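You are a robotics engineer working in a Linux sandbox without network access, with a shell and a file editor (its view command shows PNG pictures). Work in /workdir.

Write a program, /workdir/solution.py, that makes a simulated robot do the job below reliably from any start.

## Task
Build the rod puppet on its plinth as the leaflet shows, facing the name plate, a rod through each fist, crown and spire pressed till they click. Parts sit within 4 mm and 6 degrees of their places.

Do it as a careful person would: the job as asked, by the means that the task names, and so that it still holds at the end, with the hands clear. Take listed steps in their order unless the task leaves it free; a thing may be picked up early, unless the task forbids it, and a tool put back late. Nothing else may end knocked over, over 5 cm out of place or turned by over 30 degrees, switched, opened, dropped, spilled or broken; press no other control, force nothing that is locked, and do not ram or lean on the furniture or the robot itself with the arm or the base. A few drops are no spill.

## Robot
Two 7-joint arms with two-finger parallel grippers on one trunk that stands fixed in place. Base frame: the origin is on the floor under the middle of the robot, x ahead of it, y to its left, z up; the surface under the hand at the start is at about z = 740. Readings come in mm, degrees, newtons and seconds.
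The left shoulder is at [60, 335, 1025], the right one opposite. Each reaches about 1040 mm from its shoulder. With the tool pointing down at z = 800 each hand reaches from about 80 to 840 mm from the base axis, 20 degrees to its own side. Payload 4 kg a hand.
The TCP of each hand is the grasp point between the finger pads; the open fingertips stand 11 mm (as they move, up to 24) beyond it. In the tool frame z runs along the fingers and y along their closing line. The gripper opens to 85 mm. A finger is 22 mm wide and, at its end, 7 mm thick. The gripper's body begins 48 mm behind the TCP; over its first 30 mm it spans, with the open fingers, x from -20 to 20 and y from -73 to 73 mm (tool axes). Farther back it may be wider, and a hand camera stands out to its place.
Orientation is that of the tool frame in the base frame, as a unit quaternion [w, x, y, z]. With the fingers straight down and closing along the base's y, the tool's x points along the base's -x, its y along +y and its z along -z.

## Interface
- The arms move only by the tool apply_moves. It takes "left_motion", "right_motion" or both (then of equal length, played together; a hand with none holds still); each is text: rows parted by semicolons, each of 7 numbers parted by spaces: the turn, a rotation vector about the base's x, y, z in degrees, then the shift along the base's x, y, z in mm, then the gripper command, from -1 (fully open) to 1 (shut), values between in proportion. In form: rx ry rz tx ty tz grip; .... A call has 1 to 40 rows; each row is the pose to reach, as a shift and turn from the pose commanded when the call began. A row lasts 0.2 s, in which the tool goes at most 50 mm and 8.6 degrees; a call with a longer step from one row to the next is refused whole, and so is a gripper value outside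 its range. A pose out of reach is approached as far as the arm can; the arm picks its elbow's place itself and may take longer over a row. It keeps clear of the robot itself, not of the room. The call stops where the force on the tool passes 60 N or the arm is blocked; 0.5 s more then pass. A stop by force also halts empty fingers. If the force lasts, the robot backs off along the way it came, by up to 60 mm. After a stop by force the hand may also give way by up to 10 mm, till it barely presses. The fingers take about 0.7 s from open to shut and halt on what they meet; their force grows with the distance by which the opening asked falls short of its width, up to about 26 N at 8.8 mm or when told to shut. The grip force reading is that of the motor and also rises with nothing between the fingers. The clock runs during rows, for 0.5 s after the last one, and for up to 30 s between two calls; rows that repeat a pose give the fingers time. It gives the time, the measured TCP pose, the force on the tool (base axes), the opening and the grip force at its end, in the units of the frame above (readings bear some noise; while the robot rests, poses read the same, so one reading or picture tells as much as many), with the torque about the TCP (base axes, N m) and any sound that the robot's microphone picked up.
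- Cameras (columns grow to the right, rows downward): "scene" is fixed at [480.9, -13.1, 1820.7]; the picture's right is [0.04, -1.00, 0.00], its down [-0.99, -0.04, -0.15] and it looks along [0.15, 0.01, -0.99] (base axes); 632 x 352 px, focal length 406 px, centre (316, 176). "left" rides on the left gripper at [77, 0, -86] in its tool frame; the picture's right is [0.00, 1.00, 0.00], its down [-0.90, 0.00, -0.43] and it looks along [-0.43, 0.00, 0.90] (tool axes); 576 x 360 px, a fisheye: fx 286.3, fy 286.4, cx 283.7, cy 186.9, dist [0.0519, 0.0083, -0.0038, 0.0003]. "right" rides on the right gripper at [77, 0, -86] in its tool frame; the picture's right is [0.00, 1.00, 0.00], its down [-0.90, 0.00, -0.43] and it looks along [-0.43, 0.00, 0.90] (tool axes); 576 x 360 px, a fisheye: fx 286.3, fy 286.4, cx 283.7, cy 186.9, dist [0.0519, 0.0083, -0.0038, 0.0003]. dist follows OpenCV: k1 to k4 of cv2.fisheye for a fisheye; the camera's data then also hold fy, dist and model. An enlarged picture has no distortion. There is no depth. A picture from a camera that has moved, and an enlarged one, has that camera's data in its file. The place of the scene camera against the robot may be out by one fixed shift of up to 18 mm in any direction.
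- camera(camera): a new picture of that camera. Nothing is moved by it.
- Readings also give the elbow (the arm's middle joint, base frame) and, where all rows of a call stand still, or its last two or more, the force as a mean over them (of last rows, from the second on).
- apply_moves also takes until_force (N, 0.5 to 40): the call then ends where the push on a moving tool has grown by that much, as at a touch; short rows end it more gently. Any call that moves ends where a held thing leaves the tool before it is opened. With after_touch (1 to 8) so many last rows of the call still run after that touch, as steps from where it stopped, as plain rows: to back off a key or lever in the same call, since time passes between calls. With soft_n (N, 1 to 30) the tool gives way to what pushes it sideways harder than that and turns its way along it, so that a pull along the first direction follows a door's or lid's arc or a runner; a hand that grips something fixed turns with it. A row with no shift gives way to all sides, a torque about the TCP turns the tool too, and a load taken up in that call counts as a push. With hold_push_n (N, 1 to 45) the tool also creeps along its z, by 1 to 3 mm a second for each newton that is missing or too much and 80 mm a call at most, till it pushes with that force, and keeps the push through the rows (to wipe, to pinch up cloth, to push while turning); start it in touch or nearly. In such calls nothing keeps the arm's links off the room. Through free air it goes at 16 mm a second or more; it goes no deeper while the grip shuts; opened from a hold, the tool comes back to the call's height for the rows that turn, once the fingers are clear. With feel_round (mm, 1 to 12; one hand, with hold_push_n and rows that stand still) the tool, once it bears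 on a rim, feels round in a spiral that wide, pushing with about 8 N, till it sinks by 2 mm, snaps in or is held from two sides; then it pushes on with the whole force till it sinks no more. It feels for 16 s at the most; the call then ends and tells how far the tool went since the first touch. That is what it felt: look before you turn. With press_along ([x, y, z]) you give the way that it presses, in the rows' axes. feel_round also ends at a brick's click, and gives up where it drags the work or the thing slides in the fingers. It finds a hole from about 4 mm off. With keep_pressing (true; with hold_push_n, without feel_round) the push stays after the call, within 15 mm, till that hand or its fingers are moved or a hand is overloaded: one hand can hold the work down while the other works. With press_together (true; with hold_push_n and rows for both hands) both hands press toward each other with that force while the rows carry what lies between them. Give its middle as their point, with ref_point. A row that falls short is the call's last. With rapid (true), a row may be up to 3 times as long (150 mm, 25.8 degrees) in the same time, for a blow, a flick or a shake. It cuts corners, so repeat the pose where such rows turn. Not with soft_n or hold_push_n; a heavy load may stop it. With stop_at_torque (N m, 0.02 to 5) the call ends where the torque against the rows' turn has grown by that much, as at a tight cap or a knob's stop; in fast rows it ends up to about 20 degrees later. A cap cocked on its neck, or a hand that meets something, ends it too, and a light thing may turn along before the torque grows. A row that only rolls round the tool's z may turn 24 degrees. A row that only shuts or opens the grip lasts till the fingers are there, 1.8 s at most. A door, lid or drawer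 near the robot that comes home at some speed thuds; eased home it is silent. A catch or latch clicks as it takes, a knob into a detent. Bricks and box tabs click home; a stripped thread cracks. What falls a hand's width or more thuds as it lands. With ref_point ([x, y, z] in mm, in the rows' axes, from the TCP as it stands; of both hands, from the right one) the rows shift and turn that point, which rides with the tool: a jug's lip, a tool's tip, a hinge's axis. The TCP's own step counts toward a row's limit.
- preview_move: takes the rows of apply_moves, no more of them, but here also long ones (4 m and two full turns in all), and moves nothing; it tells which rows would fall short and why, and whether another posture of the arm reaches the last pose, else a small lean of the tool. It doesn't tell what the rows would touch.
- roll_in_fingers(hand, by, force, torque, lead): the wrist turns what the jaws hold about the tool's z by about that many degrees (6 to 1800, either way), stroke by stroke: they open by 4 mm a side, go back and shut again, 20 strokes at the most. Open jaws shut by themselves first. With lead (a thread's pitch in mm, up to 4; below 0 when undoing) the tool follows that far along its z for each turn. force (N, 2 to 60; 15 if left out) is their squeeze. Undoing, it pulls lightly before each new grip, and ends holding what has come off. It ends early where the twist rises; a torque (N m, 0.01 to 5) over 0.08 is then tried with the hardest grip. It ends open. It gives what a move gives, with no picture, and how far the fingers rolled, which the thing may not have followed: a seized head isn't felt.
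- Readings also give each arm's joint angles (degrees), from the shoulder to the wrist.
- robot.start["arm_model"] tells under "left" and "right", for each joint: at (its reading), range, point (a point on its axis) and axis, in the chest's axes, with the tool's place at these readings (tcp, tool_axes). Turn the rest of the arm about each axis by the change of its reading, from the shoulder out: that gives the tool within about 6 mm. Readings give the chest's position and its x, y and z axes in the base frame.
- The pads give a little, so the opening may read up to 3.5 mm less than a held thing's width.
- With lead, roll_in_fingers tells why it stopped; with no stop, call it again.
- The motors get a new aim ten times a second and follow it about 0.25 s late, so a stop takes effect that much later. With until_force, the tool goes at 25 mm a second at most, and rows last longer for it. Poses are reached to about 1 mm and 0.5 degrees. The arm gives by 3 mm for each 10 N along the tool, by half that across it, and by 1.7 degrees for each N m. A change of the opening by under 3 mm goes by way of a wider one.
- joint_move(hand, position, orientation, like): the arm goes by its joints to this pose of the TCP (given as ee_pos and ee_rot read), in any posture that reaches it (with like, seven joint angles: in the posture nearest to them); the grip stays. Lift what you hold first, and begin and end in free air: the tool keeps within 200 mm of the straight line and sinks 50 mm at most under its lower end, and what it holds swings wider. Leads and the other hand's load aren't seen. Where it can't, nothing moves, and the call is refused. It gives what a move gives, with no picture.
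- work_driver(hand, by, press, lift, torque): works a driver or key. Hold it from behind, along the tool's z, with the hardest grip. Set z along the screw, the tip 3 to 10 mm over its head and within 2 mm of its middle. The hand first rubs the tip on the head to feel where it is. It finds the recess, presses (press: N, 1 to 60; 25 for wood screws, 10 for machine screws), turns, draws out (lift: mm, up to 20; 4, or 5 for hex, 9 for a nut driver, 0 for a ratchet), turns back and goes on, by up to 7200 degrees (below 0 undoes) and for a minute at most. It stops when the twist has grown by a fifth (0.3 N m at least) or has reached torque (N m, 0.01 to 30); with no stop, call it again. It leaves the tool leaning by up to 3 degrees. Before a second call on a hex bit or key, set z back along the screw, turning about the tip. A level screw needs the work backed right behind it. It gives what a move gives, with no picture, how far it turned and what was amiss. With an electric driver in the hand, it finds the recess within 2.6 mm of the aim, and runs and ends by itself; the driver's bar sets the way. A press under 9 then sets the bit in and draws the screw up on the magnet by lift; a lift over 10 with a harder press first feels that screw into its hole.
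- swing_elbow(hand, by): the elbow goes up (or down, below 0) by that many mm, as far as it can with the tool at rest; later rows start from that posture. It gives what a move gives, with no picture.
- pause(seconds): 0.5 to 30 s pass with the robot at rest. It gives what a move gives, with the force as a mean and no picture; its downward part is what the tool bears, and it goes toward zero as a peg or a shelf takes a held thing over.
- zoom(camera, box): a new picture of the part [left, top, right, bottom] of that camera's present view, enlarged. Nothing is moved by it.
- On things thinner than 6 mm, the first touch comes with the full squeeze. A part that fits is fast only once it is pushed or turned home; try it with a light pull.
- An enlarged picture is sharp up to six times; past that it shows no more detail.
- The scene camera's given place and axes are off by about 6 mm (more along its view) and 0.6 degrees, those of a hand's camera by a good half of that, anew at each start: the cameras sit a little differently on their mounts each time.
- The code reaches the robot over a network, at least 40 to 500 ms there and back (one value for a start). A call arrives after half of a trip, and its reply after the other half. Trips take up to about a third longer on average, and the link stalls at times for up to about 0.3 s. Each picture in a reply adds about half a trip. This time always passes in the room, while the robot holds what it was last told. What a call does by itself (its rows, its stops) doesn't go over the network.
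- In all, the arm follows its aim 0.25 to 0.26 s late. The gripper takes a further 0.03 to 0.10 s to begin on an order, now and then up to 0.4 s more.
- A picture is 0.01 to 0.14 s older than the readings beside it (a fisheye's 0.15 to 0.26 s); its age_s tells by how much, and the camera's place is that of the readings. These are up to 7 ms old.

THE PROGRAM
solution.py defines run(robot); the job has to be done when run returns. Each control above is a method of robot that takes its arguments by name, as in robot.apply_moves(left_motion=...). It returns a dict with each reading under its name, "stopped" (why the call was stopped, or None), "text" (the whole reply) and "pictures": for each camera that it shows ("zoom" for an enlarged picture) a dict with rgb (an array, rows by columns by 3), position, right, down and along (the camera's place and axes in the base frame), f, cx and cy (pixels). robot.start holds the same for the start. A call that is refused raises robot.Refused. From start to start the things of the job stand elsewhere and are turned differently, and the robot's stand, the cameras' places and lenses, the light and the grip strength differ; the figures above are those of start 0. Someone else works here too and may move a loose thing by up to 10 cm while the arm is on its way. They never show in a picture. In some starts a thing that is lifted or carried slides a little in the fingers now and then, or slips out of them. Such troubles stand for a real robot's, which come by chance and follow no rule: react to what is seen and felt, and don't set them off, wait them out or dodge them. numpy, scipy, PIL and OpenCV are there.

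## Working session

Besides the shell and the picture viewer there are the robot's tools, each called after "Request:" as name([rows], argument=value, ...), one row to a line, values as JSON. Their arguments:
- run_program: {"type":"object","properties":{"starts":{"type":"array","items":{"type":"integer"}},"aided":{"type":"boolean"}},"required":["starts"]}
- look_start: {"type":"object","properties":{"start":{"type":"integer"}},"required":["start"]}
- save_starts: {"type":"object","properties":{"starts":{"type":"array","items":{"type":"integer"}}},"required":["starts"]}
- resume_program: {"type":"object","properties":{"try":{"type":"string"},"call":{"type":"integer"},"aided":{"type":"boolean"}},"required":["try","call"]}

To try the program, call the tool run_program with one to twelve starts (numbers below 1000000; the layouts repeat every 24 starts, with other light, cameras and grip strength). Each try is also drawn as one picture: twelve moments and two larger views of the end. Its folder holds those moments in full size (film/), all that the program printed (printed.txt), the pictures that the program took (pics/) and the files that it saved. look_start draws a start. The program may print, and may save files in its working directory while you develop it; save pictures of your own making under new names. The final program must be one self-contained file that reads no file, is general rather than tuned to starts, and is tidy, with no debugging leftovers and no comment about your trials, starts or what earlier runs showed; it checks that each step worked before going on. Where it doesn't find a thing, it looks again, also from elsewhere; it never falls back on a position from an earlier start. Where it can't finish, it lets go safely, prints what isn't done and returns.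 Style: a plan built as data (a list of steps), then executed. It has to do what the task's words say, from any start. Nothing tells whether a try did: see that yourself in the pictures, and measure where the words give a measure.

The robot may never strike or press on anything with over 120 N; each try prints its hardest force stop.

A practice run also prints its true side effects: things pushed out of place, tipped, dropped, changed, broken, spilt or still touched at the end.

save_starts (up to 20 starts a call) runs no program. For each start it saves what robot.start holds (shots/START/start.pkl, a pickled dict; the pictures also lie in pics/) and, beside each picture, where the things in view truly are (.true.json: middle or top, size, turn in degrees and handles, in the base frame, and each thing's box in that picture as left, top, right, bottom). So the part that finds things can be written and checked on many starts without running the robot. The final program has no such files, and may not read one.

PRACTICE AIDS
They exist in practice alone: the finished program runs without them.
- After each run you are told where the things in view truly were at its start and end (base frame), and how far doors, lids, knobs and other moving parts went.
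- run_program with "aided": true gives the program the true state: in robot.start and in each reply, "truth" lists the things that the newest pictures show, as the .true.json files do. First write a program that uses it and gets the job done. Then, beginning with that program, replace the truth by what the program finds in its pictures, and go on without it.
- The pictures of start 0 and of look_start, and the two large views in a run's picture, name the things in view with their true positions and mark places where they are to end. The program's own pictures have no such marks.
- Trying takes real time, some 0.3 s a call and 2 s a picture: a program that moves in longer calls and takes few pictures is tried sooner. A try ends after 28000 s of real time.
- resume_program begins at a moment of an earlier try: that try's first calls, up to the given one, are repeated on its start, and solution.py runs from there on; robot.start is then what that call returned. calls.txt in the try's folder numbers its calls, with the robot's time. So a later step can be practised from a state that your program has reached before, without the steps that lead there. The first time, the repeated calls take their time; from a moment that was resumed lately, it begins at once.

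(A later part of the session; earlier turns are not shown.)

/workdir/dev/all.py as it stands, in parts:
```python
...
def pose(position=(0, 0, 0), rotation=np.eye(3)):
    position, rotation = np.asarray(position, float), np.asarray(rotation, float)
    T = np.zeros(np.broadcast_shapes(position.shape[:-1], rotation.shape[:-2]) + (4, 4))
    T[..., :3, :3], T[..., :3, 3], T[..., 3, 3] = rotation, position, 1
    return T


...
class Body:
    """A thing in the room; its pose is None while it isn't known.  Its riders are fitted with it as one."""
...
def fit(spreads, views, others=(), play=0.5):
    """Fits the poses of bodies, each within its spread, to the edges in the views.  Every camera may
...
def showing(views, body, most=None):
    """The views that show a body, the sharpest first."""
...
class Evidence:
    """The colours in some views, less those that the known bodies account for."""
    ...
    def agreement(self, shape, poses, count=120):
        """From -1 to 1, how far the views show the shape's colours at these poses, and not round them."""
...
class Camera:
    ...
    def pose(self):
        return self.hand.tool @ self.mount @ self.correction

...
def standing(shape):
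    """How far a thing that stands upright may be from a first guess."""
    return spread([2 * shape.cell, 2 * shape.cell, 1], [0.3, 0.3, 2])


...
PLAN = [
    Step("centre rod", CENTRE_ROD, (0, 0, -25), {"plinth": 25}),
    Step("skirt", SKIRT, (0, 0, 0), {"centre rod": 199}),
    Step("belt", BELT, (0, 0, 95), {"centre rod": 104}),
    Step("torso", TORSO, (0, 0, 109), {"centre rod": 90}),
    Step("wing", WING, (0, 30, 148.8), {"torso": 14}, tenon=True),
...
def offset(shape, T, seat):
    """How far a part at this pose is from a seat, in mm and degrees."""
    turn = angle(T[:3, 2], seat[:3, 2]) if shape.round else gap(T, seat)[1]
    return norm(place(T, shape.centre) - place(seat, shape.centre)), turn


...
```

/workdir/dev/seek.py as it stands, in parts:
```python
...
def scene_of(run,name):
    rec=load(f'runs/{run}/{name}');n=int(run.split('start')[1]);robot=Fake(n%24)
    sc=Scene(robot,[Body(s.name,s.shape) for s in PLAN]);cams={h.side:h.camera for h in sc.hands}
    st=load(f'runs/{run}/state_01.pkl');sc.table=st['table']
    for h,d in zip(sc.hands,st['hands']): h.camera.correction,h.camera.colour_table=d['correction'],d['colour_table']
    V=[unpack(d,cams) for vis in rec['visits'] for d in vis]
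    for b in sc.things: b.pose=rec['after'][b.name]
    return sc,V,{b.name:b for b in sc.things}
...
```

```bash
cd /workdir; sed -n 130,377p src/40_vision.py
```

```text
                own = SEEN if body.shape is LEAFLET else int(np.bitwise_or.reduce(colours, None))
                if body.shape is LEAFLET:
                    corners = place(body.pose, LEAFLET.cloud)
                corners = corners[angle(corners - self.eye, self.pose[:3, 2]) < 70]
                if len(corners) > 2:
                    hull = cv2.convexHull(np.rint(self.project(corners)).astype(np.int32))
                    x, y, width, height = cv2.boundingRect(hull)
                    patch = covered[max(y - 3, 0):max(y + height + 3, 0), max(x - 3, 0):max(x + width + 3, 0)]
                    if patch.size:
                        solid, hull = np.zeros_like(patch), hull - [max(x - 3, 0), max(y - 3, 0)]
                        patch |= cv2.polylines(cv2.fillConvexPoly(solid, hull, own), [hull], True, own, 4)
        wooden = covered & (WOOD | BROWN)
        as_table = self.colours & ~wooden | np.uint16(BLUE) * (self.colours & wooden > 0)
        return as_table * (self.colours & (covered ^ wooden) == 0)


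def sample(image, pixels):
    """The image's values at the nearest pixels; 0 outside."""
    flat = np.clip(pixels, -9, 2000).astype(np.float32).reshape(-1, pixels.shape[-2], 2)
    return np.concatenate([cv2.remap(image, flat[i:i + 30000], None, cv2.INTER_NEAREST)
                           for i in range(0, len(flat), 30000)]).reshape(pixels.shape[:-1])


def hidden(points, eye, bodies, screens, graze=0.1):
    """Which of the points a body or a sphere (x, y, z, radius) hides from the eye."""
    rays, length = unit(eye - points), norm(eye - points, axis=1)
    covered = np.zeros(len(points), bool)
    if len(screens):
        centres = screens[:, :3] - eye
        along = -rays @ centres.T
        covered = np.any((np.sum(centres ** 2, 1) - along ** 2 < screens[:, 3] ** 2)
                         & (along > 0) & (along < length[:, None] + 0.5 * screens[:, 3]), 1)
    for body in bodies:
        centre, reach = body.centre - eye, body.shape.radius + graze
        along = length + rays @ centre
        live = np.flatnonzero(~covered & (along > -reach) & (centre @ centre - (rays @ centre) ** 2 < reach ** 2))
        gone = np.maximum(along[live] - reach, 0)
        while len(live):
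            free = body.distance(points[live] + gone[:, None] * rays[live])
            hit = free < graze
            covered[live[hit]] = True
            gone = gone + np.maximum(free, 0.7 * body.shape.cell)
            on = ~hit & (gone < np.minimum(along[live] + reach, length[live]))
            live, gone = live[on], gone[on]
    return covered


def outline(body, view, bodies, count=350):
    """Points on the edges of a body that show in a view, their outward normals across the line of
    sight, their colours, and the length of edge that each stands for."""
    middle, run, n1, n2, line, colour = body.shape.edges
    sight = unit(place(inv(body.pose), view.eye) - middle)
    a, b = np.einsum("ij,ij->i", n1, sight), np.einsum("ij,ij->i", n2, sight)
    rim = a * b < 0
    pick = np.flatnonzero(rim | line & (np.minimum(a, b) > 0.02))
    pick = pick[view.holds(view.project(place(body.pose, middle[pick])), 4)]
    if len(pick) < 5:
        return (), (), (), 0
    length = np.cumsum(norm(np.cross(run[pick], sight[pick]), axis=1))
    pick = pick[np.unique(np.searchsorted(length, (np.arange(count) + 0.5) * length[-1] / count))]
    outward = unit(n1[pick] + n2[pick])
    across = unit(np.cross(run[pick], sight[pick]))
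    across *= np.where(np.sum(across * outward, 1) < 0, -1, 1)[:, None]
    off = np.where(rim[pick, None], across, outward + 0.5 * sight[pick]) * 1.5 * body.shape.cell
    seen = pick[keep := ~hidden(place(body.pose, middle[pick] + off), view.eye, bodies, view.screens)]
    return (place(body.pose, middle[seen]), across[keep] @ body.pose[:3, :3].T,
            np.where(rim[seen], colour[seen], 0), length[-1] / len(pick))


GAMMA = 1.8
LIGHT = (np.arange(256, dtype=np.float32) / 255) ** GAMMA


def smooth(rows, width):
    return cv2.GaussianBlur(rows, (2 * math.ceil(2.5 * width) + 1, 1), width, borderType=cv2.BORDER_REPLICATE)


class Probe:
    """The edge strengths of a picture along short lines across a body's outline."""
    SAMPLES = 81

    def __init__(self, body, view, bodies, reach):
        self.points, self.normals, colours, self.piece = outline(body, view, bodies)
        if not len(self.points):
            return
        self.pixels, self.rim = view.project(self.points), colours > 0
        self.across = view.project(self.points + self.normals) - self.pixels
        run = unit(view.project(self.points + np.cross(self.normals, unit(view.eye - self.points))) - self.pixels)
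        pixel = 1 / np.median(norm(self.across, axis=1))
        self.blur = max(0.15, 0.8 * pixel)
        self.offsets = np.linspace(-1, 1, self.SAMPLES) * (max(reach, 4 * self.blur) + 3 * self.blur)
        self.step = self.offsets[1] - self.offsets[0]
        lines = self.pixels[:, None] + self.offsets[:, None] * self.across[:, None]
        light = sum(LIGHT[cv2.remap(view.rgb, (lines + k * run[:, None]).astype(np.float32), None, cv2.INTER_LINEAR,
                                    borderMode=cv2.BORDER_REPLICATE)] for k in (-2.2, -0.7, 0.7, 2.2)) / 4
        width = max(1.2 * pixel / self.step, 0.8)
        slope = np.gradient(smooth(light, width), axis=1) * 2.5 * math.hypot(width, 0.9 * pixel / self.step)
        r, g, b = np.moveaxis(slope / (GAMMA * (smooth(light, 4 * width) + 0.05)), -1, 0)
        self.slope = np.sqrt(((r + g + b) / 3) ** 2 + 0.45 * ((r - g) ** 2 + (g - b) ** 2 + (b - r) ** 2))
        self.strength = self.slope / (self.slope + 0.12)
        own = (sample(view.colours, lines) & colours[:, None] > 0).astype(np.float32)
        span = max(1, round(1.5 * self.blur / self.step))
        own = np.pad(ndimage.uniform_filter1d(own, 2 * span + 1, axis=1), ((0, 0), (2 * span, 2 * span)), "edge")
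        within, without = own[:, :self.SAMPLES], own[:, -self.SAMPLES:]
        self.fitting = np.where(colours[:, None] > 0, 0.25 + 0.75 * within * (1 - 0.5 * without), 0.7)

    def levers(self, about):
        """How far each point moves along its normal for a shift (mm) and a turn (degrees)."""
        return np.c_[self.normals, np.radians(np.cross(self.points - about, self.normals))]

    def peaks(self, width):
        """For each line the offset and strength of the likeliest edge."""
        s = self.slope
        is_peak = (s[:, 1:-1] >= s[:, :-2]) & (s[:, 1:-1] > s[:, 2:])
        merit = is_peak * (self.strength * self.fitting)[:, 1:-1] / (1 + (self.offsets[1:-1] / width) ** 2)
        rows, k = np.arange(len(s)), merit.argmax(1) + 1
        a, b, c = s[rows, k - 1], s[rows, k], s[rows, k + 1]
        offset = self.offsets[k] + self.step * np.clip((a - c) / (2 * np.minimum(a - 2 * b + c, -1e-9)), -1, 1)
        trust = np.clip((b - 0.025) / 0.1, 0, 1) * np.minimum(1.6 * self.fitting[rows, k], 1)
        return offset, trust * is_peak[rows, k - 1]


@dataclass
class Fit:
    """How well a fitted body matches the pictures: the share of its outline that lies on edges, the
    length of outline in sight, and the information on its shift and turn about its centre.  'errors'
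    are its rows of a square root of the covariance of all that was fitted together."""
    match: float
    length: float
    information: np.ndarray
    errors: np.ndarray
    centre: np.ndarray

    def errors_at(self, point):
        return self.errors[:3] + lever(point - self.centre) @ self.errors[3:]


def lever(arm):
    """The matrix that tells how a small turn moves the end of an arm."""
    return np.radians(np.cross(np.eye(3), arm)).T


def nudged(T, change, about):
    return shifted(turned(T, change[3:], about), change[:3])


def nudge(movers, change, about):
    for mover in movers:
        mover.pose = nudged(mover.pose, change, about)


def spread(shift, turn, axes=np.eye(3), arm=np.zeros(3)):
    """A square root of the covariance of a shift and a turn whose deviations lie along these axes,
    for a centre that lies at the end of an arm from the pivot."""
    return np.block([[axes * shift, lever(arm) @ axes * turn], [np.zeros((3, 3)), axes * turn]])


def coarse_fit(bodies, views, everything, root, rng):
    """The shift and turn within a spread by which the bodies' outlines gather the most edge, and how much."""
    shape = bodies[0].shape
    reach = float(np.clip(2.5 * (norm(root[:3], 2) + 0.012 * shape.radius * norm(root[3:], 2)), 2, 6 + 6 * shape.cell))
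    probes = [p for body in bodies for view in views if len((p := Probe(body, view, everything, reach)).points)]
    if not probes:
        return np.zeros(6), 0.0
    levers = np.vstack([p.levers(bodies[0].centre) / p.step for p in probes]) @ root
    strength = np.vstack([p.strength * p.fitting for p in probes])
    strength -= strength.mean(1, keepdims=True)
    strength[:, [0, -1]] = 0
    rows = np.arange(len(levers))[::max(1, len(levers) // 300)]
    tries = rng.normal(size=(1500, 6)) * rng.uniform(0.1, 1.2, (1500, 1))
    for blur, jitter in ((4, 0.35), (3, 0.2), (2, 0.1), (1, 0.05), (0.7, 0)):
        columns = np.clip(tries @ levers[rows].T + Probe.SAMPLES / 2, 0, Probe.SAMPLES - 1).astype(int)
        soft = smooth(ndimage.maximum_filter1d(strength[rows], int(blur + 1), axis=1), blur)
        score = soft[np.arange(len(rows)), columns].mean(1) - 0.002 * np.sum(tries ** 2, 1)
        best = tries[np.argsort(-score)[:25]]
        tries = np.vstack([best, np.repeat(best, 30, 0) + jitter * rng.normal(size=(750, 6))])
    return root @ best[0], score.max()


def fit(spreads, views, others=(), play=0.5):
    """Fits the poses of bodies, each within its spread, to the edges in the views.  Every camera may
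    be out of place by about the play, so that bodies seen together are placed truly against each other,
    and every outline may be swollen by about the blur."""
    bodies = list(spreads)
    members, leaders = zip(*((member, i) for i, body in enumerate(bodies) for member in body.group))
    everything = [*members, *(b for b in others if b not in members)]
    rng = np.random.default_rng(0)
    movers = bodies + list(views)
    groups = [b.group for b in bodies] + [[view] for view in views]
    pivots = [b.shape.centre for b in bodies] + [np.zeros(3)] * len(views)
    roots = [*spreads.values()] + [spread(play, 0.14 * play)] * len(views)
    starts, blocks = [m.pose for m in movers], np.arange(6 * len(movers)).reshape(-1, 6)
    for share in (1, 0.35):
        for body in bodies:
            nudge(body.group, coarse_fit(body.group, views, everything, spreads[body] * share, rng)[0], body.centre)
        for view in views if play > 1 else ():
            root = spread([play, play, 0], 0, axes_from(bodies[0].centre - view.eye, view.pose[:3, 1]))
            view.pose = shifted(view.pose, -coarse_fit(members, [view], everything, root * share, rng)[0][:3])
    for width in (1.0, 0.6, 0.4, 0.3):
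        H, g, tally = np.zeros((blocks.size,) * 2), np.zeros(blocks.size), np.zeros((len(bodies), 2))
        for mover, pivot, root, start, own in zip(movers, pivots, roots, starts, blocks):
            drift = np.r_[place(mover.pose, pivot) - place(start, pivot), rotvec(mover.pose[:3, :3] @ start[:3, :3].T)]
            H[np.ix_(own, own)] = np.linalg.inv(root @ root.T)
            g[own] = -H[np.ix_(own, own)] @ drift
        for (i, member), (k, view) in itertools.product(zip(leaders, members), enumerate(views, len(bodies))):
            probe = Probe(member, view, everything, 3 * width)
            if len(probe.points):
                tolerance = max(width, 1.5 * probe.blur)
                offset, trust = probe.peaks(tolerance)
                J = np.zeros((len(offset), len(g)))
                J[:, blocks[i]], J[:, blocks[k]] = probe.levers(bodies[i].centre), -probe.levers(view.eye)
                weight = trust / (1 + (offset / tolerance) ** 2) ** 2 * probe.piece / 6 / probe.blur ** 2
                swell, firmness = weight * probe.rim, weight @ probe.rim + probe.blur ** -2
                H += J.T @ (J * weight[:, None]) - np.outer(swell @ J, swell @ J) / firmness
                g += J.T @ (offset * weight) - (swell @ J) * (swell @ offset) / firmness
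                tally[i] += probe.piece * np.array([np.sum(trust * (abs(offset) < 0.3 + 1.5 * probe.blur)), len(trust)])
        for group, pivot, change in zip(groups, pivots, np.linalg.solve(H, g).reshape(-1, 6)):
            nudge(group, change, place(group[0].pose, pivot))
    for view, start in zip(views, starts[len(bodies):]):
        view.pose = start
    errors = np.linalg.cholesky(np.linalg.inv(H))
    return {body: Fit(on_edges / max(length, 1e-9), length, H[np.ix_(own, own)], errors[own], body.centre)
            for body, (on_edges, length), own in zip(bodies, tally, blocks)}


def calibrate(body, sightings):
    """Sets the cameras' corrections and the pose of a level body so that they agree best with
    sightings, each a view and the pose and fit that the body had in that view alone."""
    cameras = list(dict.fromkeys(view.camera for view, _, _ in sightings))
    sigmas = np.r_[100, 100, 1.5, 0.1, 0.1, 30, np.tile(np.repeat([4, 0.5], 3), len(cameras))]
    prior = np.r_[0, 0, TABLE_Z - body.shape.low[2] - body.pose[2, 3], swing(body.pose[:3, 2], Z), np.concatenate(
        [np.r_[-c.correction[:3, 3], -rotvec(c.correction[:3, :3])] for c in cameras])]
    rows = []
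    for view, seen, found in sightings:
        J, R, sight = np.zeros((6, len(sigmas))), view.pose[:3, :3], body.centre - view.eye
        k = 6 + 6 * cameras.index(view.camera)
        J[:, :6], J[:, k:k + 6] = np.eye(6), -spread(1, 1, R, sight)
        miss = np.r_[place(seen, body.shape.centre) - body.centre, rotvec(seen[:3, :3] @ body.pose[:3, :3].T)]
        bias = spread(norm(sight) * np.array([5e-4, 5e-4, 3e-3]), [0.4, 0.4, 0.06], axes_from(sight, R[:, 1]))
        rows.append((J, miss, np.linalg.inv(np.linalg.inv(found.information) + bias @ bias.T)))
    change, trust = None, np.ones(len(rows))
    for _ in range(6):
        H = np.diag(sigmas ** -2.0) + sum(t * J.T @ W @ J for t, (J, _, W) in zip(trust, rows))
        change = np.linalg.solve(H, prior / sigmas ** 2 + sum(t * J.T @ W @ miss for t, (J, miss, W) in zip(trust, rows)))
        trust = np.array([1 / (1 + (J @ change - miss) @ W @ (J @ change - miss) / 12) for J, miss, W in rows])
    body.pose = nudged(body.pose, change[:6], body.centre)
    for camera, own in zip(cameras, change[6:].reshape(-1, 6)):
        camera.correction = camera.correction @ pose(own[:3], rot(own[3:]))
```

```bash
cd /workdir; cat src/45_search.py
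```

```text
# ------------------------------------------------------------------------------------ finding things

UPRIGHT, ANY_WAY = np.array([1, 1, 0.05, 0.02, 0.02, 1]), np.ones(6)
DIRECTIONS = heading(137.508 * np.arange(80), np.degrees(np.arcsin(np.linspace(-0.99, 0.99, 80))))
SPOTS = np.stack(np.meshgrid(np.arange(300, 1100, 6.0), np.arange(-800, 700, 6.0), 0), -1)[:, :, 0]
SHOULDERS, REACH = np.array([60, 335, 1025.0]), 1010.0


@lru_cache(maxsize=None)
def aspects(shape):
    """Points on a shape and, in turns, points just off it; their colours; and how much each counts from
    each direction: the former where they show, the latter where they lie beside the outline."""
    points, normals, colours = (v[:300] for v in shape.surface)
    body, far = Body("", shape, np.eye(4)), 20 * shape.radius
    halo = points + unit(normals + unit(points - shape.centre)) * (4 + 0.05 * shape.radius)
    weight = np.mean(colours[:, None] == colours, 1) ** -0.4 * np.where(colours == WOOD, 0.3, 1)
    weights = np.zeros((len(points), 2, len(DIRECTIONS)), np.float32)
    for k, direction in enumerate(DIRECTIONS):
        lifted = points + 1.5 * shape.cell * normals
        shows = (normals @ direction > 0.25) & ~hidden(lifted, far * direction, [body], ())
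        beside = ~hidden(halo - 2 * shape.radius * direction, far * direction, [body], (), 2.5)
        weights[:, :, k] = np.c_[shows, beside] * weight[:, None] / weight.mean()
    return np.stack([points, halo], 1).reshape(-1, 3), np.repeat(colours, 2), weights.reshape(-1, len(DIRECTIONS))


@lru_cache(maxsize=None)
def rests(shape):
    """Rotations in which a shape may come to lie on a table, the likely ones more often."""
    hull, weight = ConvexHull(shape.cloud), shape.surface[0].mean(0)
    downs = Rotation.random(300, np.random.default_rng(0)).apply(Z)
    for _ in range(40):
        downs = downs[:, None] + 0.06 * np.vstack([np.zeros(3), DIRECTIONS[::6]])
        heights = (unit(downs) @ (hull.points[hull.vertices] - weight).T).max(-1)
        downs = unit(downs[np.arange(len(downs)), heights.argmin(1)])
    return rot([swing(down, -Z) for down in downs])


def showing(views, body, most=None):
    """The views that show a body, the sharpest first."""
    def sharpness(view):
        pixels = view.project(place(body.pose, body.shape.surface[0][:40]))
        seen = np.mean(sample(view.colours, pixels) > 0)
        return seen * (seen > 0.3) * view.lens["f"] / norm(body.centre - view.eye)

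    return [view for view in sorted(views, key=sharpness, reverse=True)[:most] if sharpness(view) > 0]


@dataclass(order=True)
class Find:
    """A pose for a body, with how well its edges and its colours match the pictures there."""
    quality: float = 0.0
    match: float = 0.0
    colour: float = -0.3
    pose: np.ndarray = field(default=None, compare=False)

    @property
    def sure(self):
        return self.match > 0.72 and self.quality > 0.53


class Evidence:
    """The colours in some views, less those that the known bodies account for."""

    def __init__(self, views, known, table=None):
        self.views, self.known, self.table = views, known, table
        self.maps = [view.colours_without(known) for view in views]

    def _shown(self, points):
        """For each view: the sets of points that lie near its frame, and the colours there."""
        for view, image in zip(self.views, self.maps):
            rows = np.flatnonzero(view.holds(view.project(points[:, 0]), -view.size[0] / 4))
            if len(rows):
                yield view, rows, sample(image, view.project(points[rows]))

    def votes(self, points, colour):
        """From -1 to 1, how far the views agree that the points have this colour and not the table's."""
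        total, count = np.zeros((2, len(points)))
        for _, rows, shown in self._shown(points[:, None]):
            own, plain = shown[:, 0] & colour > 0, shown[:, 0] & (BLUE & ~colour) > 0
            total[rows] += own * (2.0 - plain) - (shown[:, 0] > 0)
            count[rows] += shown[:, 0] > 0
        return total / (count + 0.7)

    def agreement(self, shape, poses, count=120):
        """From -1 to 1, how far the views show the shape's colours at these poses, and not round them."""
        points, colours, weights = (v[:2 * count] for v in aspects(shape))
        sums = np.zeros((4, len(poses)))
        for view, rows, shown in self._shown(place(poses, points).astype(np.float32)):
            sight = place(inv(poses[rows]), view.eye) - shape.centre
            counted = weights.T[(sight @ DIRECTIONS.T).argmax(1)] * (shown > 0)
            own = counted * (shown & colours > 0)
            sums[:, rows] += [own[:, ::2].sum(1), counted[:, ::2].sum(1), own[:, 1::2].sum(1), counted[:, 1::2].sum(1)]
        return (2 * sums[0] - sums[1]) / (sums[1] + 0.15 * count) - 0.8 * (sums[2] + 0.5) / (sums[3] + 2)

    def table_sides(self):
        """The lines that bound the table top, as outward normals and offsets."""
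        blue = self.votes(SPOTS.reshape(-1, 3) + Z * TABLE_Z, BLUE).reshape(SPOTS.shape[:2]) > 0.5
        patches = ndimage.label(ndimage.binary_opening(blue, np.ones((4, 4))))[0]
        sizes = np.bincount(patches.ravel(), blue.ravel() & (patches.ravel() > 0))
        return ConvexHull(SPOTS[sizes[patches] > 0.15 * sizes.max(), :2]).equations

    def overhang(self, points):
        return np.max(points[..., :2] @ self.table[:, :2].T + self.table[:, 2], -1)

    def misfit(self, shape, poses):
        """A measure of how far the poses lie off the table, or within it or a known body."""
        points = place(poses, shape.surface[0][:30])
        depth = np.maximum(TABLE_Z - points[..., 2], -clearance(points[..., None, :], self.known, 0.0, False))
        return np.clip(depth / 3 - 1, 0, 2).mean(1) + np.clip(self.overhang(points.mean(1)) / 50, 0, None)

    def clues(self, shape, upright):
        """For the two most telling colours of a shape: points just under its skin that bear the colour,
        places over the table where it may be, and the votes of the views for it there."""
        points, normals, colours = shape.surface
        main = sorted((int(c) for c in np.unique(colours) if np.mean(colours == c) > 0.06),
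                      key=lambda c: [bool(c & common) for common in (WOOD, WHITE, CANE, BROWN, BLACK, GOLD, RED)])
        is_part = shape.cell == 1
        for colour in main[:2]:
            marks = (points - 2 * normals)[colours == colour][:500]
            rises = np.percentile(marks[:, 2] - shape.low[2], [30, 85]) if upright else [6, 15, 30]
            places = np.vstack([SPOTS[self.overhang(SPOTS) < (-10 - min(floor + rise, 50) if is_part else 10)]
                                + Z * (TABLE_Z + floor + rise) for floor in (0, TRAY_HEIGHT)[:1 + is_part] for rise in rises])
            places = places[clearance(places[:, None], self.known, 0.0, False) > -2]
            places = places[norm(abs(places) - SHOULDERS, axis=1) < (REACH if is_part else np.inf)]
            yield marks, places, self.votes(places, colour)

    def guesses(self, shape, upright, marks, places, votes):
        """Poses that put one of the marks at one of the places with the most votes."""
        rng = np.random.default_rng(0)
        if upright:
            turns = rot(Z * rng.uniform(0, 360, (1500, 1)))
        else:
            turns = np.concatenate([rot(Z * rng.uniform(0, 360, (3000, 1))) @ np.tile(rests(shape), (10, 1, 1)),
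                                    Rotation.random(3000, rng).as_matrix()])
        places, votes = places[votes >= 0.6 * votes.max()], votes[votes >= 0.6 * votes.max()]
        cell, crowd = np.unique(places[:, :2] // 40, axis=0, return_inverse=True, return_counts=True)[1:]
        chance = votes ** 2 / np.sqrt(crowd[cell.ravel()])
        places = places[rng.choice(len(places), len(turns), p=chance / chance.sum())]
        poses = pose(places - np.einsum("nij,nj->ni", turns, marks[rng.integers(len(marks), size=len(turns))]), turns)
        if upright:
            below = poses[:, None, :3, 3] * [1, 1, 0] + Z * (TABLE_Z + TRAY_HEIGHT / 2)
            on_tray = (clearance(below, self.known, 0.0, False) < 0) & (shape.cell == 1)
            poses[:, 2, 3] = TABLE_Z + TRAY_HEIGHT * on_tray - shape.low[2]
        return poses

    def climb(self, shape, poses, freedom, reach=1.0):
        """The few distinct poses, bred from these, that agree best with the colours."""
        if not len(poses):
            return poses
        rng = np.random.default_rng(0)
        scale = reach * freedom * np.repeat([3 + 0.1 * shape.radius, 14], 3)
        for count, keep, jitter in ((25, 50, 1), (45, 30, 0.7), (70, 16, 0.45), (100, 8, 0.25), (160, 3, 0)):
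            order = np.argsort(self.misfit(shape, poses) - self.agreement(shape, poses, count))[:600]
            marks, best = place(poses[order], shape.landmarks), []
            while len(order) and len(best) < keep:
                best.append(order[0])
                far = norm(marks - marks[0], axis=-1).mean(1) > 2 + 0.15 * shape.radius
                order, marks = order[far], marks[far]
            poses = parents = poses[best]
            if jitter:
                poses = np.repeat(parents, 400 // keep, 0)
                change = rng.normal(size=(len(poses), 6)) * scale * jitter * rng.uniform(0.3, 1, (len(poses), 1))
                centres, turn = place(poses, shape.centre), rot(change[:, 3:])
                moves = pose(centres + change[:, :3] - np.einsum("nij,nj->ni", turn, centres), turn)
                poses = np.concatenate([parents, moves @ poses])
        return poses

    def leads(self, shape, upright):
        """Sets of likely poses for a shape: by its colours in turn, each time from other places than before."""
        clues = list(self.clues(shape, upright))
        while clues:
            marks, places, votes = clues.pop(0)
            if votes.max(initial=0) > 0.05:
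                poses = self.climb(shape, self.guesses(shape, upright, marks, places, votes), UPRIGHT if upright else ANY_WAY)
                yield poses
                rest = norm(places[:, None] - place(poses, shape.centre), axis=-1).min(1) > 30 + shape.radius
                clues.append((marks, places[rest], votes[rest]))

    def weigh(self, body, poses, root, play=0.5):
        """Fits a copy of the body from each of the poses, and gives the best outcome."""
        trial, finds = Body(body.name, body.shape), [Find()]
        for trial.pose in poses:
            views = showing(self.views, trial, 5)
            if views and self.agreement(body.shape, trial.pose[None])[0] > max(f.colour for f in finds) - 0.15:
                match = fit({trial: root}, views, self.known, play)[trial].match
                colour = self.agreement(body.shape, trial.pose[None], 300)[0]
                finds.append(Find((match + colour / 2) / 1.5, match, colour, trial.pose))
        return max(finds)

    def polish(self, body, find, root, play=0.5):
        """Fits again, widely and then narrowly, for as long as that helps."""
        while find.quality and not find.sure:
            wide = self.weigh(body, [find.pose], 3 * root, play)
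            again = max(wide, self.weigh(body, [wide.pose if wide.quality else find.pose], root, play))
            if again.quality < find.quality + 0.02:
                return max(find, again)
            find = again
        return find
```

```bash
cd /workdir; pkill -f xargs; pkill -f replay.py; ls runs/025_*/visits*.pkl runs/02[1-4]_*/visits[2-9].pkl 2>/dev/null; cat > dev/t39.py <<'E'
# how well built parts match in later surveys
from seek import *
import glob,sys
for f in sorted(glob.glob('/workdir/runs/02[1-5]_*/visits[2-9].pkl')):
    run,name=f.split('/')[-2:]
    try: sc,V,B=scene_of(run,name)
    except Exception as e: print(run,name,e);continue
    P=sc.plinth.pose;out=[]
    if P is None: continue
    for s in PLAN:
        b=B[s.name]
        if b.pose is None or offset(s.shape,b.pose,P@s.seat)[0]>12: continue
        ev=Evidence(V,[k for k in sc.known if k is not b],sc.table)
        tr=Body(b.name,b.shape,b.pose);vs=showing(V,tr,5)
        r=fit({tr:standing(b.shape)},vs,ev.known)[tr]
        out.append(f'{s.name} {r.match:.2f}/{r.length:.0f}/{ev.agreement(b.shape,tr.pose[None],300)[0]:.2f}')
    # parts that are not there
    for s in PLAN[4:]:
        b=B[s.name]
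        if b.pose is not None and offset(s.shape,b.pose,P@s.seat)[0]<12: continue
        tr=Body(b.name,b.shape,P@s.seat);ev=Evidence(V,[k for k in sc.known],sc.table);vs=showing(V,tr,5)
        r=fit({tr:standing(b.shape)},vs,ev.known)[tr]
        out.append(f'NOT {s.name} {r.match:.2f}/{r.length:.0f}/{ev.agreement(b.shape,tr.pose[None],300)[0]:.2f}')
        if sum(o.startswith('NOT') for o in out)>2: break
    print(run,name,'; '.join(out),flush=True)
E
cd dev; timeout 560 python3 t39.py 2>&1 | cut -c1-700
```

```text
runs/021_start25/visits2.pkl
runs/021_start25/visits3.pkl
runs/021_start25/visits4.pkl
runs/021_start27/visits2.pkl
runs/021_start27/visits3.pkl
runs/021_start29/visits2.pkl
runs/021_start29/visits3.pkl
runs/021_start33/visits2.pkl
runs/021_start44/visits2.pkl
runs/021_start44/visits3.pkl
runs/025_start72/visits.pkl
runs/025_start72/visits2.pkl
runs/025_start72/visits3.pkl
runs/025_start72/visits4.pkl
runs/025_start78/visits.pkl
runs/025_start81/visits.pkl
runs/025_start81/visits2.pkl
runs/025_start81/visits3.pkl
runs/025_start89/visits.pkl
runs/025_start89/visits2.pkl
runs/025_start89/visits3.pkl
runs/025_start89/visits4.pkl
runs/025_start89/visits5.pkl
runs/025_start89/visits6.pkl
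runs/025_start91/visits.pkl
runs/025_start91/visits10.pkl
runs/025_start91/visits11.pkl
runs/025_start91/visits12.pkl
runs/025_start91/visits2.pkl
runs/025_start91/visits3.pkl
runs/025_start91/visits4.pkl
runs/025_start91/visits5.pkl
runs/025_start91/visits6.pkl
runs/025_start91/visits7.pkl
runs/025_start91/visits8.pkl
runs/025_start91/visits9.pkl
runs/025_start94/visits.pkl
runs/025_start94/visits2.pkl
runs/025_start94/visits3.pkl
runs/025_start94/visits4.pkl
021_start25 visits2.pkl list index out of range
021_start25 visits3.pkl list index out of range
021_start25 visits4.pkl list index out of range
021_start27 visits2.pkl list index out of range
021_start27 visits3.pkl list index out of range
021_start29 visits2.pkl list index out of range
021_start29 visits3.pkl list index out of range
021_start33 visits2.pkl list index out of range
021_start44 visits2.pkl list index out of range
021_start44 visits3.pkl list index out of range
025_start72 visits2.pkl list index out of range
025_start72 visits3.pkl list index out of range
025_start72 visits4.pkl list index out of range
025_start81 visits2.pkl list index out of range
025_start81 visits3.pkl list index out of range
025_start89 visits2.pkl list index out of range
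025_start89 visits3.pkl list index out of range
025_start89 visits4.pkl list index out of range
025_start89 visits5.pkl list index out of range
025_start89 visits6.pkl list index out of range
025_start91 visits2.pkl list index out of range
025_start91 visits3.pkl list index out of range
025_start91 visits4.pkl list index out of range
025_start91 visits5.pkl list index out of range
025_start91 visits6.pkl list index out of range
025_start91 visits7.pkl list index out of range
025_start91 visits8.pkl list index out of range
025_start91 visits9.pkl list index out of range
025_start94 visits2.pkl list index out of range
025_start94 visits3.pkl list index out of range
025_start94 visits4.pkl list index out of range
```

```bash
cd /workdir/dev; cat fake.py | head -60; python3 -c "
from seek import *
scene_of('025_start72','visits2.pkl')" 2>&1 | tail -5; ls -la ../runs/025_start72/
```

```text
# kinematic stand-in for the robot, to try planning offline
from lib import *
class Fake:
    class Refused(Exception): pass
    def __init__(s,n):
        s.start=load(f'shots/{n}/start.pkl');s.r=dict(s.start);s.ch={k:Chain(s.start['arm_model'][k],np.array(s.start['chest position'])) for k in('left','right')};s.r.update(time_s=0,stopped=None,text='click');s.moves=0;s.grip=None
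    def set(s,side,T,q):
        x,y,z,w=Rotation.from_matrix(T[:3,:3]).as_quat();s.r={**s.r,side+'_ee_pos':T[:3,3].round(1).tolist(),side+'_ee_rot':[w,x,y,z],side+'_joint angles':list(q)}
    def joint_move(s,hand,position,orientation,like):
        w,x,y,z=orientation;s.r['time_s']+=1+abs(np.array(like)-s.r[hand+'_joint angles']).max()/18;s.moves+=1
        s.set(hand,pose(position,Rotation.from_quat([x,y,z,w]).as_matrix()),like);return s.r
    def pause(s,seconds):s.r['time_s']+=seconds;return s.r
    def camera(s,camera):return s.r
    def zoom(s,camera,box):return {**s.r,'pictures':{'zoom':s.start['pictures'][camera]}}
    def apply_moves(s,**k):
        side=next(a[:-7] for a in k if a.endswith('motion'));rows=k[side+'_motion'].split(';');r=np.array(rows[-1].split(),float)
        w,x,y,z=s.r[side+'_ee_rot'];T=pose(np.array(s.r[side+'_ee_pos'])+r[3:6],rot(r[:3])@Rotation.from_quat([x,y,z,w]).as_matrix())
        Q=s.ch[side].postures(T);q=Q[norm(Q-s.r[side+'_joint angles'],axis=1).argmin()];s.set(side,T,q);s.r['time_s']+=.2*len(rows)+.5
        o=42.5*(1-r[6]);s.r[side+'_width']=o if o>0 else (s.r[side+'_width'] if s.shut(side) else s.grip);s.r[side+'_shut']=o==0
        return s.r
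    def shut(s,side): return s.r.get(side+'_shut')
def truth_of(n):
    seen={}
    for f in glob.glob(f'shots/{n}/pics/*.true.json'):
        for x in json.load(open(f))['things']: seen[x['name']+str(x['centre'])]=x
    return list(seen.values())
def set_truth(scene,n):
    T=truth_of(n);rng=np.random.default_rng(n)
    for x in T:
        if x['name'] not in NAMES: continue
        t=true_body(x);b=next(b for b in scene.things if b.shape is t.shape and b.pose is None)
        if x['tilt']>10:
            R=rot(Z*x['yaw'])@rests(t.shape)[rng.integers(300)];p=np.array(x['centre'])-R@t.shape.centre
            p[2]=(740 if x['foot_top_z'][0]<752 else 760)-(t.shape.cloud@R[2]).min();t.pose=pose(p,R)
        b.pose=t.pose
    a,b=true_trays(T);scene.trays[1].pose,scene.trays[0].pose=a.pose,b.pose
    scene.leaflet.pose=load('runs/015_start9/scene.pkl')['leaflet'] if 0 else LEAF
    scene.unseen.pose=None
    scene.table=ConvexHull(np.array([[420,-560],[1100,-660],[1200,480],[520,600.]])).equations
LEAF=pose([909,-59,740],rot(Z*-99))
    rec=load(f'runs/{run}/{name}');n=int(run.split('start')[1]);robot=Fake(n%24)
  File "/workdir/dev/lib.py", line 7, in load
    def load(f): return pickle.load(open(sorted(glob.glob(f))[-1],'rb'))
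                                         ~~~~~~~~~~~~~~~~~~~~^^^^
IndexError: list index out of range
total 65500
drwxr-xr-x  5 agent agent     4096 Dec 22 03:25 .
drwxr-xr-x 71 agent agent     4096 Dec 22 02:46 ..
-rw-r--r--  1 agent agent    20516 Jan  1  1970 calls.txt
drwxr-xr-x  2 agent agent     4096 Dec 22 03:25 film
-rw-r--r--  1 agent agent  1665361 Jan  1  1970 film.png
-rw-r--r--  1 agent agent   119407 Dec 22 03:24 log.txt
drwxr-xr-x  2 agent agent     4096 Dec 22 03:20 looks
drwxr-xr-x  2 agent agent    32768 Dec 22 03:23 pics
-rw-r--r--  1 agent agent      246 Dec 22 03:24 printed.txt
-rw-r--r--  1 agent agent     3938 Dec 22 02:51 scene1.pkl
-rw-r--r--  1 agent agent     3779 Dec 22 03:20 scene2.pkl
-rw-r--r--  1 agent agent     3779 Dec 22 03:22 scene3.pkl
-rw-r--r--  1 agent agent     3779 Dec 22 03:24 scene4.pkl
-rw-r--r--  1 agent agent   144389 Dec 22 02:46 solution.py
-rw-r--r--  1 agent agent  1917644 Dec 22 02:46 state_00.pkl
-rw-r--r--  1 agent agent  2969753 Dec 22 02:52 state_01.pkl
-rw-r--r--  1 agent agent  2969759 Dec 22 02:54 state_02.pkl
-rw-r--r--  1 agent agent  2969764 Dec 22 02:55 state_03.pkl
-rw-r--r--  1 agent agent  2969770 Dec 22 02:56 state_04.pkl
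-rw-r--r--  1 agent agent  2969941 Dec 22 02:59 state_05.pkl
-rw-r--r--  1 agent agent  2969946 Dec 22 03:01 state_06.pkl
-rw-r--r--  1 agent agent  2969951 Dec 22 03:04 state_07.pkl
-rw-r--r--  1 agent agent  2969956 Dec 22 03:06 state_08.pkl
-rw-r--r--  1 agent agent  2969961 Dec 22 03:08 state_09.pkl
-rw-r--r--  1 agent agent  2969966 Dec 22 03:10 state_10.pkl
-rw-r--r--  1 agent agent  2969971 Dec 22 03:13 state_11.pkl
-rw-r--r--  1 agent agent  2969976 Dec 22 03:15 state_12.pkl
-rw-r--r--  1 agent agent 11046990 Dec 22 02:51 visits.pkl
-rw-r--r--  1 agent agent   595268 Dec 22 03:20 visits2.pkl
-rw-r--r--  1 agent agent  7882203 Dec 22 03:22 visits3.pkl
-rw-r--r--  1 agent agent  7891966 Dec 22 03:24 visits4.pkl
```

```bash
cd /workdir; timeout 560 python3 dev/t39.py 2>&1 | cut -c1-600
```

```text
021_start25 visits2.pkl centre rod 0.84/249/-0.18; skirt 0.96/824/0.90; belt 0.75/760/-0.09; torso 0.83/1318/0.53; wing 0.75/1295/0.25; collar 0.77/685/-0.05; NOT left upper arm 0.18/1242/-0.88; NOT right upper arm 0.08/1007/-0.85; NOT left forearm 0.11/1140/-0.94
021_start25 visits3.pkl centre rod 0.79/194/-0.06; skirt 0.96/831/0.89; belt 0.80/828/-0.11; torso 0.86/1280/0.45; wing 0.78/1286/0.24; collar 0.82/667/0.21; NOT left upper arm 0.12/1176/-0.90; NOT right upper arm 0.16/1148/-0.87; NOT left forearm 0.19/1146/-0.89
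021_start25 visits4.pkl centre rod 0.83/206/-0.18; skirt 0.97/807/0.91; belt 0.80/886/-0.01; torso 0.82/1295/0.49; wing 0.75/1471/0.29; collar 0.72/664/-0.17; NOT left upper arm 0.13/1198/-0.94; NOT right upper arm 0.10/1067/-0.95; NOT left forearm 0.21/1186/-0.85
021_start27 visits2.pkl centre rod 0.92/254/-0.65; skirt 0.96/1020/0.84; belt 0.79/874/-0.14; torso 0.88/828/0.46; wing 0.75/1383/0.37; collar 0.94/741/0.20; left upper arm 0.90/1191/0.54; right upper arm 0.87/1267/0.69; NOT left forearm 0.29/1056/-0.92; NOT right forearm 0.22/964/-0.89; NOT left hand rod 0.12/1130/-0.96
021_start27 visits3.pkl centre rod 0.84/217/-0.47; skirt 0.91/985/0.85; belt 0.70/852/-0.08; torso 0.81/888/0.37; wing 0.78/1633/0.36; collar 0.89/715/0.09; left upper arm 0.85/837/0.28; right upper arm 0.90/1251/0.60; left forearm 0.90/1045/0.55; NOT right forearm 0.21/1083/-0.85; NOT left hand rod 0.10/1032/-0.97; NOT right hand rod 0.07/1114/-0.95
021_start29 visits2.pkl centre rod 0.90/238/-0.64; skirt 0.96/622/0.90; belt 0.80/792/0.01; torso 0.84/1097/0.45; wing 0.80/1099/0.36; collar 0.86/655/0.14; left upper arm 0.90/1282/0.63; NOT right upper arm 0.12/1092/-0.93; NOT left forearm 0.26/1049/-0.93; NOT right forearm 0.06/1172/-0.96
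021_start29 visits3.pkl centre rod 0.86/223/-0.45; skirt 0.97/594/0.88; belt 0.82/903/0.02; torso 0.88/1171/0.64; wing 0.82/1571/0.37; collar 0.89/692/0.04; left upper arm 0.90/1200/0.55; NOT right upper arm 0.13/1130/-0.91; NOT left forearm 0.21/1070/-0.88; NOT right forearm 0.19/1126/-0.94
021_start33 visits2.pkl centre rod 0.86/245/-0.55; skirt 0.94/816/0.90; belt 0.62/816/-0.17; torso 0.82/876/0.23; wing 0.74/1299/0.20; collar 0.89/711/0.12; left upper arm 0.87/1291/0.62; right upper arm 0.90/959/0.52; NOT left forearm 0.26/1056/-0.90; NOT right forearm 0.17/1052/-0.79; NOT left hand rod 0.08/1105/-0.96
021_start44 visits2.pkl centre rod 0.93/1225/0.23; NOT wing 0.13/1387/-0.92; NOT collar 0.19/745/-0.93; NOT left upper arm 0.12/1335/-0.93
021_start44 visits3.pkl centre rod 0.80/1311/0.19; NOT wing 0.15/1724/-0.88; NOT collar 0.19/706/-0.94; NOT left upper arm 0.09/1392/-0.90
025_start72 visits2.pkl centre rod 0.63/107/-0.45; skirt 0.98/337/0.73; belt 0.67/240/-0.26; torso 0.91/200/0.38; wing 0.79/590/-0.13; collar 0.81/244/-0.02; left upper arm 0.79/342/0.02; right upper arm 0.77/361/0.29; left forearm 0.73/387/0.23; right forearm 0.77/398/0.35; left hand rod 0.78/651/-0.16; right hand rod 0.86/663/0.05; NOT head 0.31/707/-0.66; NOT crown 0.06/446/-0.80; NOT spire 0.02/245/-0.82
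025_start72 visits3.pkl centre rod 0.25/195/-0.74; skirt 0.94/819/0.85; belt 0.76/897/-0.12; torso 0.87/748/0.59; wing 0.73/1007/0.08; collar 0.79/731/-0.09; left upper arm 0.74/909/0.42; right upper arm 0.77/858/0.48; left forearm 0.92/894/0.55; right forearm 0.84/836/0.60; left hand rod 0.95/964/0.15; right hand rod 0.89/725/0.20; NOT head 0.35/1501/-0.71; NOT crown 0.20/988/-0.88; NOT spire 0.06/578/-0.90
025_start72 visits4.pkl centre rod 0.28/148/-0.65; skirt 0.95/835/0.82; belt 0.78/847/-0.05; torso 0.87/728/0.58; wing 0.83/1570/0.07; collar 0.85/677/-0.06; left upper arm 0.74/994/0.46; right upper arm 0.83/891/0.53; left forearm 0.87/867/0.53; right forearm 0.84/814/0.60; left hand rod 0.90/956/0.17; right hand rod 0.92/944/0.25; NOT head 0.33/1840/-0.76; NOT crown 0.27/994/-0.82; NOT spire 0.18/609/-0.84
025_start81 visits2.pkl centre rod 0.86/200/-0.57; skirt 0.96/987/0.76; belt 0.82/932/-0.13; torso 0.83/1884/0.61; wing 0.80/1497/0.26; NOT collar 0.39/726/-0.73; NOT left upper arm 0.24/1290/-0.89; NOT right upper arm 0.19/1177/-0.86
025_start81 visits3.pkl centre rod 0.90/170/-0.53; skirt 0.95/927/0.78; belt 0.77/930/-0.14; torso 0.79/866/0.50; wing 0.82/1083/0.38; collar 0.93/706/-0.16; left upper arm 0.86/1203/0.48; right upper arm 0.90/1211/0.64; NOT left forearm 0.33/959/-0.81; NOT right forearm 0.25/1027/-0.79; NOT left hand rod 0.13/1161/-0.96
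025_start89 visits2.pkl centre rod 0.96/640/-0.14; skirt 0.87/852/0.77; belt 0.88/1309/0.43; NOT wing 0.18/1784/-0.95; NOT collar 0.16/688/-0.95; NOT left upper arm 0.06/1118/-0.94
025_start89 visits3.pkl centre rod 0.98/112/-0.73; skirt 0.94/628/0.77; belt 0.89/557/-0.15; torso 0.85/1244/0.40; wing 0.85/1557/0.53; collar 0.97/404/0.34; NOT left upper arm 0.16/1092/-0.91; NOT right upper arm 0.11/1113/-0.94; NOT left forearm 0.06/1026/-0.98
025_start89 visits4.pkl centre rod 0.75/83/-0.73; skirt 0.94/775/0.75; belt 0.85/621/-0.08; torso 0.82/1057/0.28; wing 0.87/1545/0.44; collar 0.91/485/0.15; left upper arm 0.92/1030/0.64; NOT right upper arm 0.17/1198/-0.91; NOT left forearm 0.21/971/-0.95; NOT right forearm 0.15/1192/-0.93
025_start89 visits5.pkl centre rod 0.96/162/-0.75; skirt 0.87/799/0.76; belt 0.81/477/-0.21; torso 0.76/1052/0.21; wing 0.85/1584/0.40; collar 0.87/547/0.24; left upper arm 0.91/813/0.49; right upper arm 0.92/1166/0.51; NOT left forearm 0.21/810/-0.90; NOT right forearm 0.24/1002/-0.91; NOT left hand rod 0.06/583/-0.94
025_start89 visits6.pkl centre rod 0.87/136/-0.57; skirt 0.93/818/0.76; belt 0.93/381/-0.11; torso 0.87/709/0.33; wing 0.85/1562/0.30; collar 0.92/366/0.05; left upper arm 0.91/928/0.55; right upper arm 0.91/1034/0.58; NOT left forearm 0.17/895/-0.96; NOT right forearm 0.20/966/-0.94; NOT left hand rod 0.05/937/-0.95
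025_start91 visits2.pkl centre rod 0.96/1239/0.33; NOT wing 0.13/1475/-0.94; NOT collar 0.16/706/-0.85; NOT left upper arm 0.15/1405/-0.97
025_start91 visits3.pkl centre rod 0.45/328/-0.73; skirt 0.97/889/0.89; belt 0.81/901/0.05; torso 0.78/1968/0.54; wing 0.86/1486/0.38; NOT collar 0.34/698/-0.64; NOT left upper arm 0.14/1128/-0.91; NOT right upper arm 0.11/1196/-0.93
025_start91 visits4.pkl centre rod 0.78/303/-0.56; skirt 0.97/970/0.89; belt 0.78/898/0.00; torso 0.81/2005/0.66; wing 0.87/1421/0.39; NOT collar 0.35/706/-0.84; NOT left upper arm 0.13/1157/-0.88; NOT right upper arm 0.10/1050/-0.93
025_start91 visits5.pkl centre rod 0.86/267/-0.50; skirt 0.97/959/0.87; belt 0.79/882/0.01; torso 0.82/1994/0.62; wing 0.81/1037/0.23; NOT collar 0.40/700/-0.73; NOT left upper arm 0.19/1212/-0.88; NOT right upper arm 0.15/1182/-0.87
025_start91 visits6.pkl centre rod 0.44/275/-0.70; skirt 0.97/962/0.88; belt 0.81/850/0.11; torso 0.81/1869/0.65; wing 0.83/1099/0.38; NOT collar 0.39/746/-0.83; NOT left upper arm 0.17/1234/-0.88; NOT right upper arm 0.10/1208/-0.92
025_start91 visits7.pkl centre rod 0.77/181/-0.65; skirt 0.96/949/0.91; belt 0.83/730/0.04; torso 0.87/1391/0.70; wing 0.83/1195/0.44; collar 0.89/703/0.29; NOT left upper arm 0.11/1132/-0.90; NOT right upper arm 0.14/1039/-0.92; NOT left forearm 0.18/1117/-0.90
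025_start91 visits8.pkl centre rod 0.80/195/-0.71; skirt 0.98/950/0.87; belt 0.81/768/-0.01; torso 0.90/1125/0.51; wing 0.82/1508/0.19; collar 0.86/718/-0.21; left upper arm 0.90/1293/0.65; NOT right upper arm 0.13/1209/-0.96; NOT left forearm 0.32/1134/-0.88; NOT right forearm 0.07/1155/-0.82
025_start91 visits9.pkl centre rod 0.74/188/-0.47; skirt 0.97/908/0.83; belt 0.78/720/-0.09; torso 0.87/778/0.70; wing 0.83/1215/0.25; collar 0.87/687/-0.14; left upper arm 0.84/967/0.51; right upper arm 0.14/1063/-0.91; left forearm 0.91/1001/0.64; NOT right forearm 0.20/1072/-0.91; NOT left hand rod 0.16/1056/-0.91; NOT right hand rod 0.15/1225/-0.90
025_start94 visits2.pkl NOT wing 0.17/1880/-0.94; NOT collar 0.12/842/-0.96; NOT left upper arm 0.07/1354/-0.94
025_start94 visits3.pkl centre rod 0.96/688/-0.02; skirt 0.96/1490/0.87; NOT wing 0.15/1237/-0.88; NOT collar 0.19/698/-0.89; NOT left upper arm 0.14/1284/-0.86
025_start94 visits4.pkl centre rod 0.86/230/-0.59; skirt 0.97/883/0.89; belt 0.83/932/-0.07; torso 0.91/1125/0.66; wing 0.81/1124/0.25; collar 0.92/709/0.05; left upper arm 0.91/1245/0.64; NOT right upper arm 0.14/1172/-0.94; NOT left forearm 0.20/1062/-0.88; NOT right forearm 0.17/1108/-0.92
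```

```bash
cd /workdir; grep -h MISSED runs/02*/log.txt | cut -c1-200; grep -l MISSED runs/02*/log.txt; cat dev/t38.py | head -30; cat dev/v.py
```

```text
   # look 44: MISSED [('spire', 'E=[-0.1 -0.4  0.5] tilt 0/0')]
   # look 43: MISSED [('spire', 'E=[-0.  -1.1  0.5] tilt 0/0')]
   # look 5: MISSED [('skirt', 'E=[ 88.4 -10.4  -0.7] tilt 0/0')]
runs/021_start33/log.txt
runs/025_start81/log.txt
runs/025_start91/log.txt
from fake import *
import re
def look_scene(run,n,cache={}):
    run='runs/'+run
    if run not in cache:
        robot=Fake(int(run.split('start')[1])%24);b=Builder(robot);st=load(f'{run}/state_01.pkl');b.scene.table=st['table'];b.scene.unseen.pose=None
        for h,d in zip(b.hands,st['hands']): h.camera.colour_table=d['colour_table']
        cache[run]=b
    b=cache[run];sc=b.scene;cams={h.side:h.camera for h in sc.hands}
    V,B,d=get_look(run,n,cams)
    for x in sc.things: x.pose=d['before'].get(x.name);x.riders=()
    sc.built=[x for x in sc.parts if x.pose is not None and offset(x.shape,x.pose,b.seat(STEPS[x.name]))[0]<8 and x.name not in d['loads'].values()]
    L=open(f'{run}/log.txt').read();L=L[:L.index(f'look {n}:')]
    for h in sc.hands:
        h.tool=d['tools'][h.side];h.load=d['loads'][h.side] and b.bodies[d['loads'][h.side]]
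        if h.load: h.hold=inv(h.tool)@h.load.pose;h.width=float(re.findall(rf'apply_moves {h.side[0].upper()} .*?\] \[.*?\] (\S+)',L)[-1])
    return b,V,d
def truth(d,x):
    near=[t for t in d['truth'] if globals().get(NAMES.get(t['name'],'')) is x.shape];t=min(near,key=lambda t:norm(x.centre-t['centre']))
    return f"E={np.round(x.centre-t['centre'],1)} tilt {angle(x.pose[:3,2],Z):.0f}/{t['tilt']} yaw {wrap(np.degrees(np.arctan2(x.pose[1,0],x.pose[0,0]))-t['yaw']):.0f}"
if __name__=='__main__':
  for run,n in [('025_start89',n) for n in (52,54,55,57)]+[('025_start89',int(sys.argv[1]))]:
    b,V,d=look_scene(run,n);h=next(h for h in b.hands if h.load);t=time.time();print(n,truth(d,h.load),end=' -> ')
    b.scene.seek_load(h,V);f=b.scene.locate({h.load:in_hand(h)},V)[h.load];print(f'{f.match:.2f}',truth(d,h.load),f'{time.time()-t:.0f}s')
# usage: v.py RUN LOOK [before|after] [views]   draws a recorded look
from lib import *
def cams_of(run):
    return scene_cams(run)[0]
def draw(run,n,which='after',pick=None,size=400,out='dev/t.png',cols=4,names=None):
    run=run if '/' in run else (f'runs/{run}' if '_' in run else rundir(run))
    cams={k:Cam0(k) for k in('left','right')}
    for c in cams.values(): c.colour_table=np.full((64,64,64),1023,np.uint16)
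    V,B,d=get_look(run,n,cams)
    if which=='after':
        for k,T in d.get('after',{}).items(): B[k].pose=T
    bodies=[B[k] for k in names or d.get('after',{})] if which!='none' else []
    ims=[]
    for v in (V if pick is None else [V[i] for i in pick]):
        v.rgb=(255*(v.rgb/255.)**.7).astype('u1')
        im=overlay(v,bodies,[b for b in B.values() if b not in bodies]);k=size/max(im.shape[:2]);im=cv2.resize(im,None,fx=k,fy=k,interpolation=cv2.INTER_AREA)
        if v.pose[2,1]>0: im=im[::-1,::-1]
        c=np.zeros((size,size,3),'u1');c[:im.shape[0],:im.shape[1]]=im;cv2.putText(c,v.camera.name,(4,14),0,.5,(255,0,255));ims.append(c)
    cols=min(cols,len(ims));ims+=[ims[0]*0]*(-len(ims)%cols)
    cv2.imwrite(out,np.vstack([np.hstack(ims[i:i+cols]) for i in range(0,len(ims),cols)])[...,::-1])
if __name__=='__main__':
    a=sys.argv;draw(a[1],int(a[2]),a[3] if len(a)>3 else 'after',[int(i) for i in a[4].split(',')] if len(a)>4 else None,size=int(a[5]) if len(a)>5 else 340)
```

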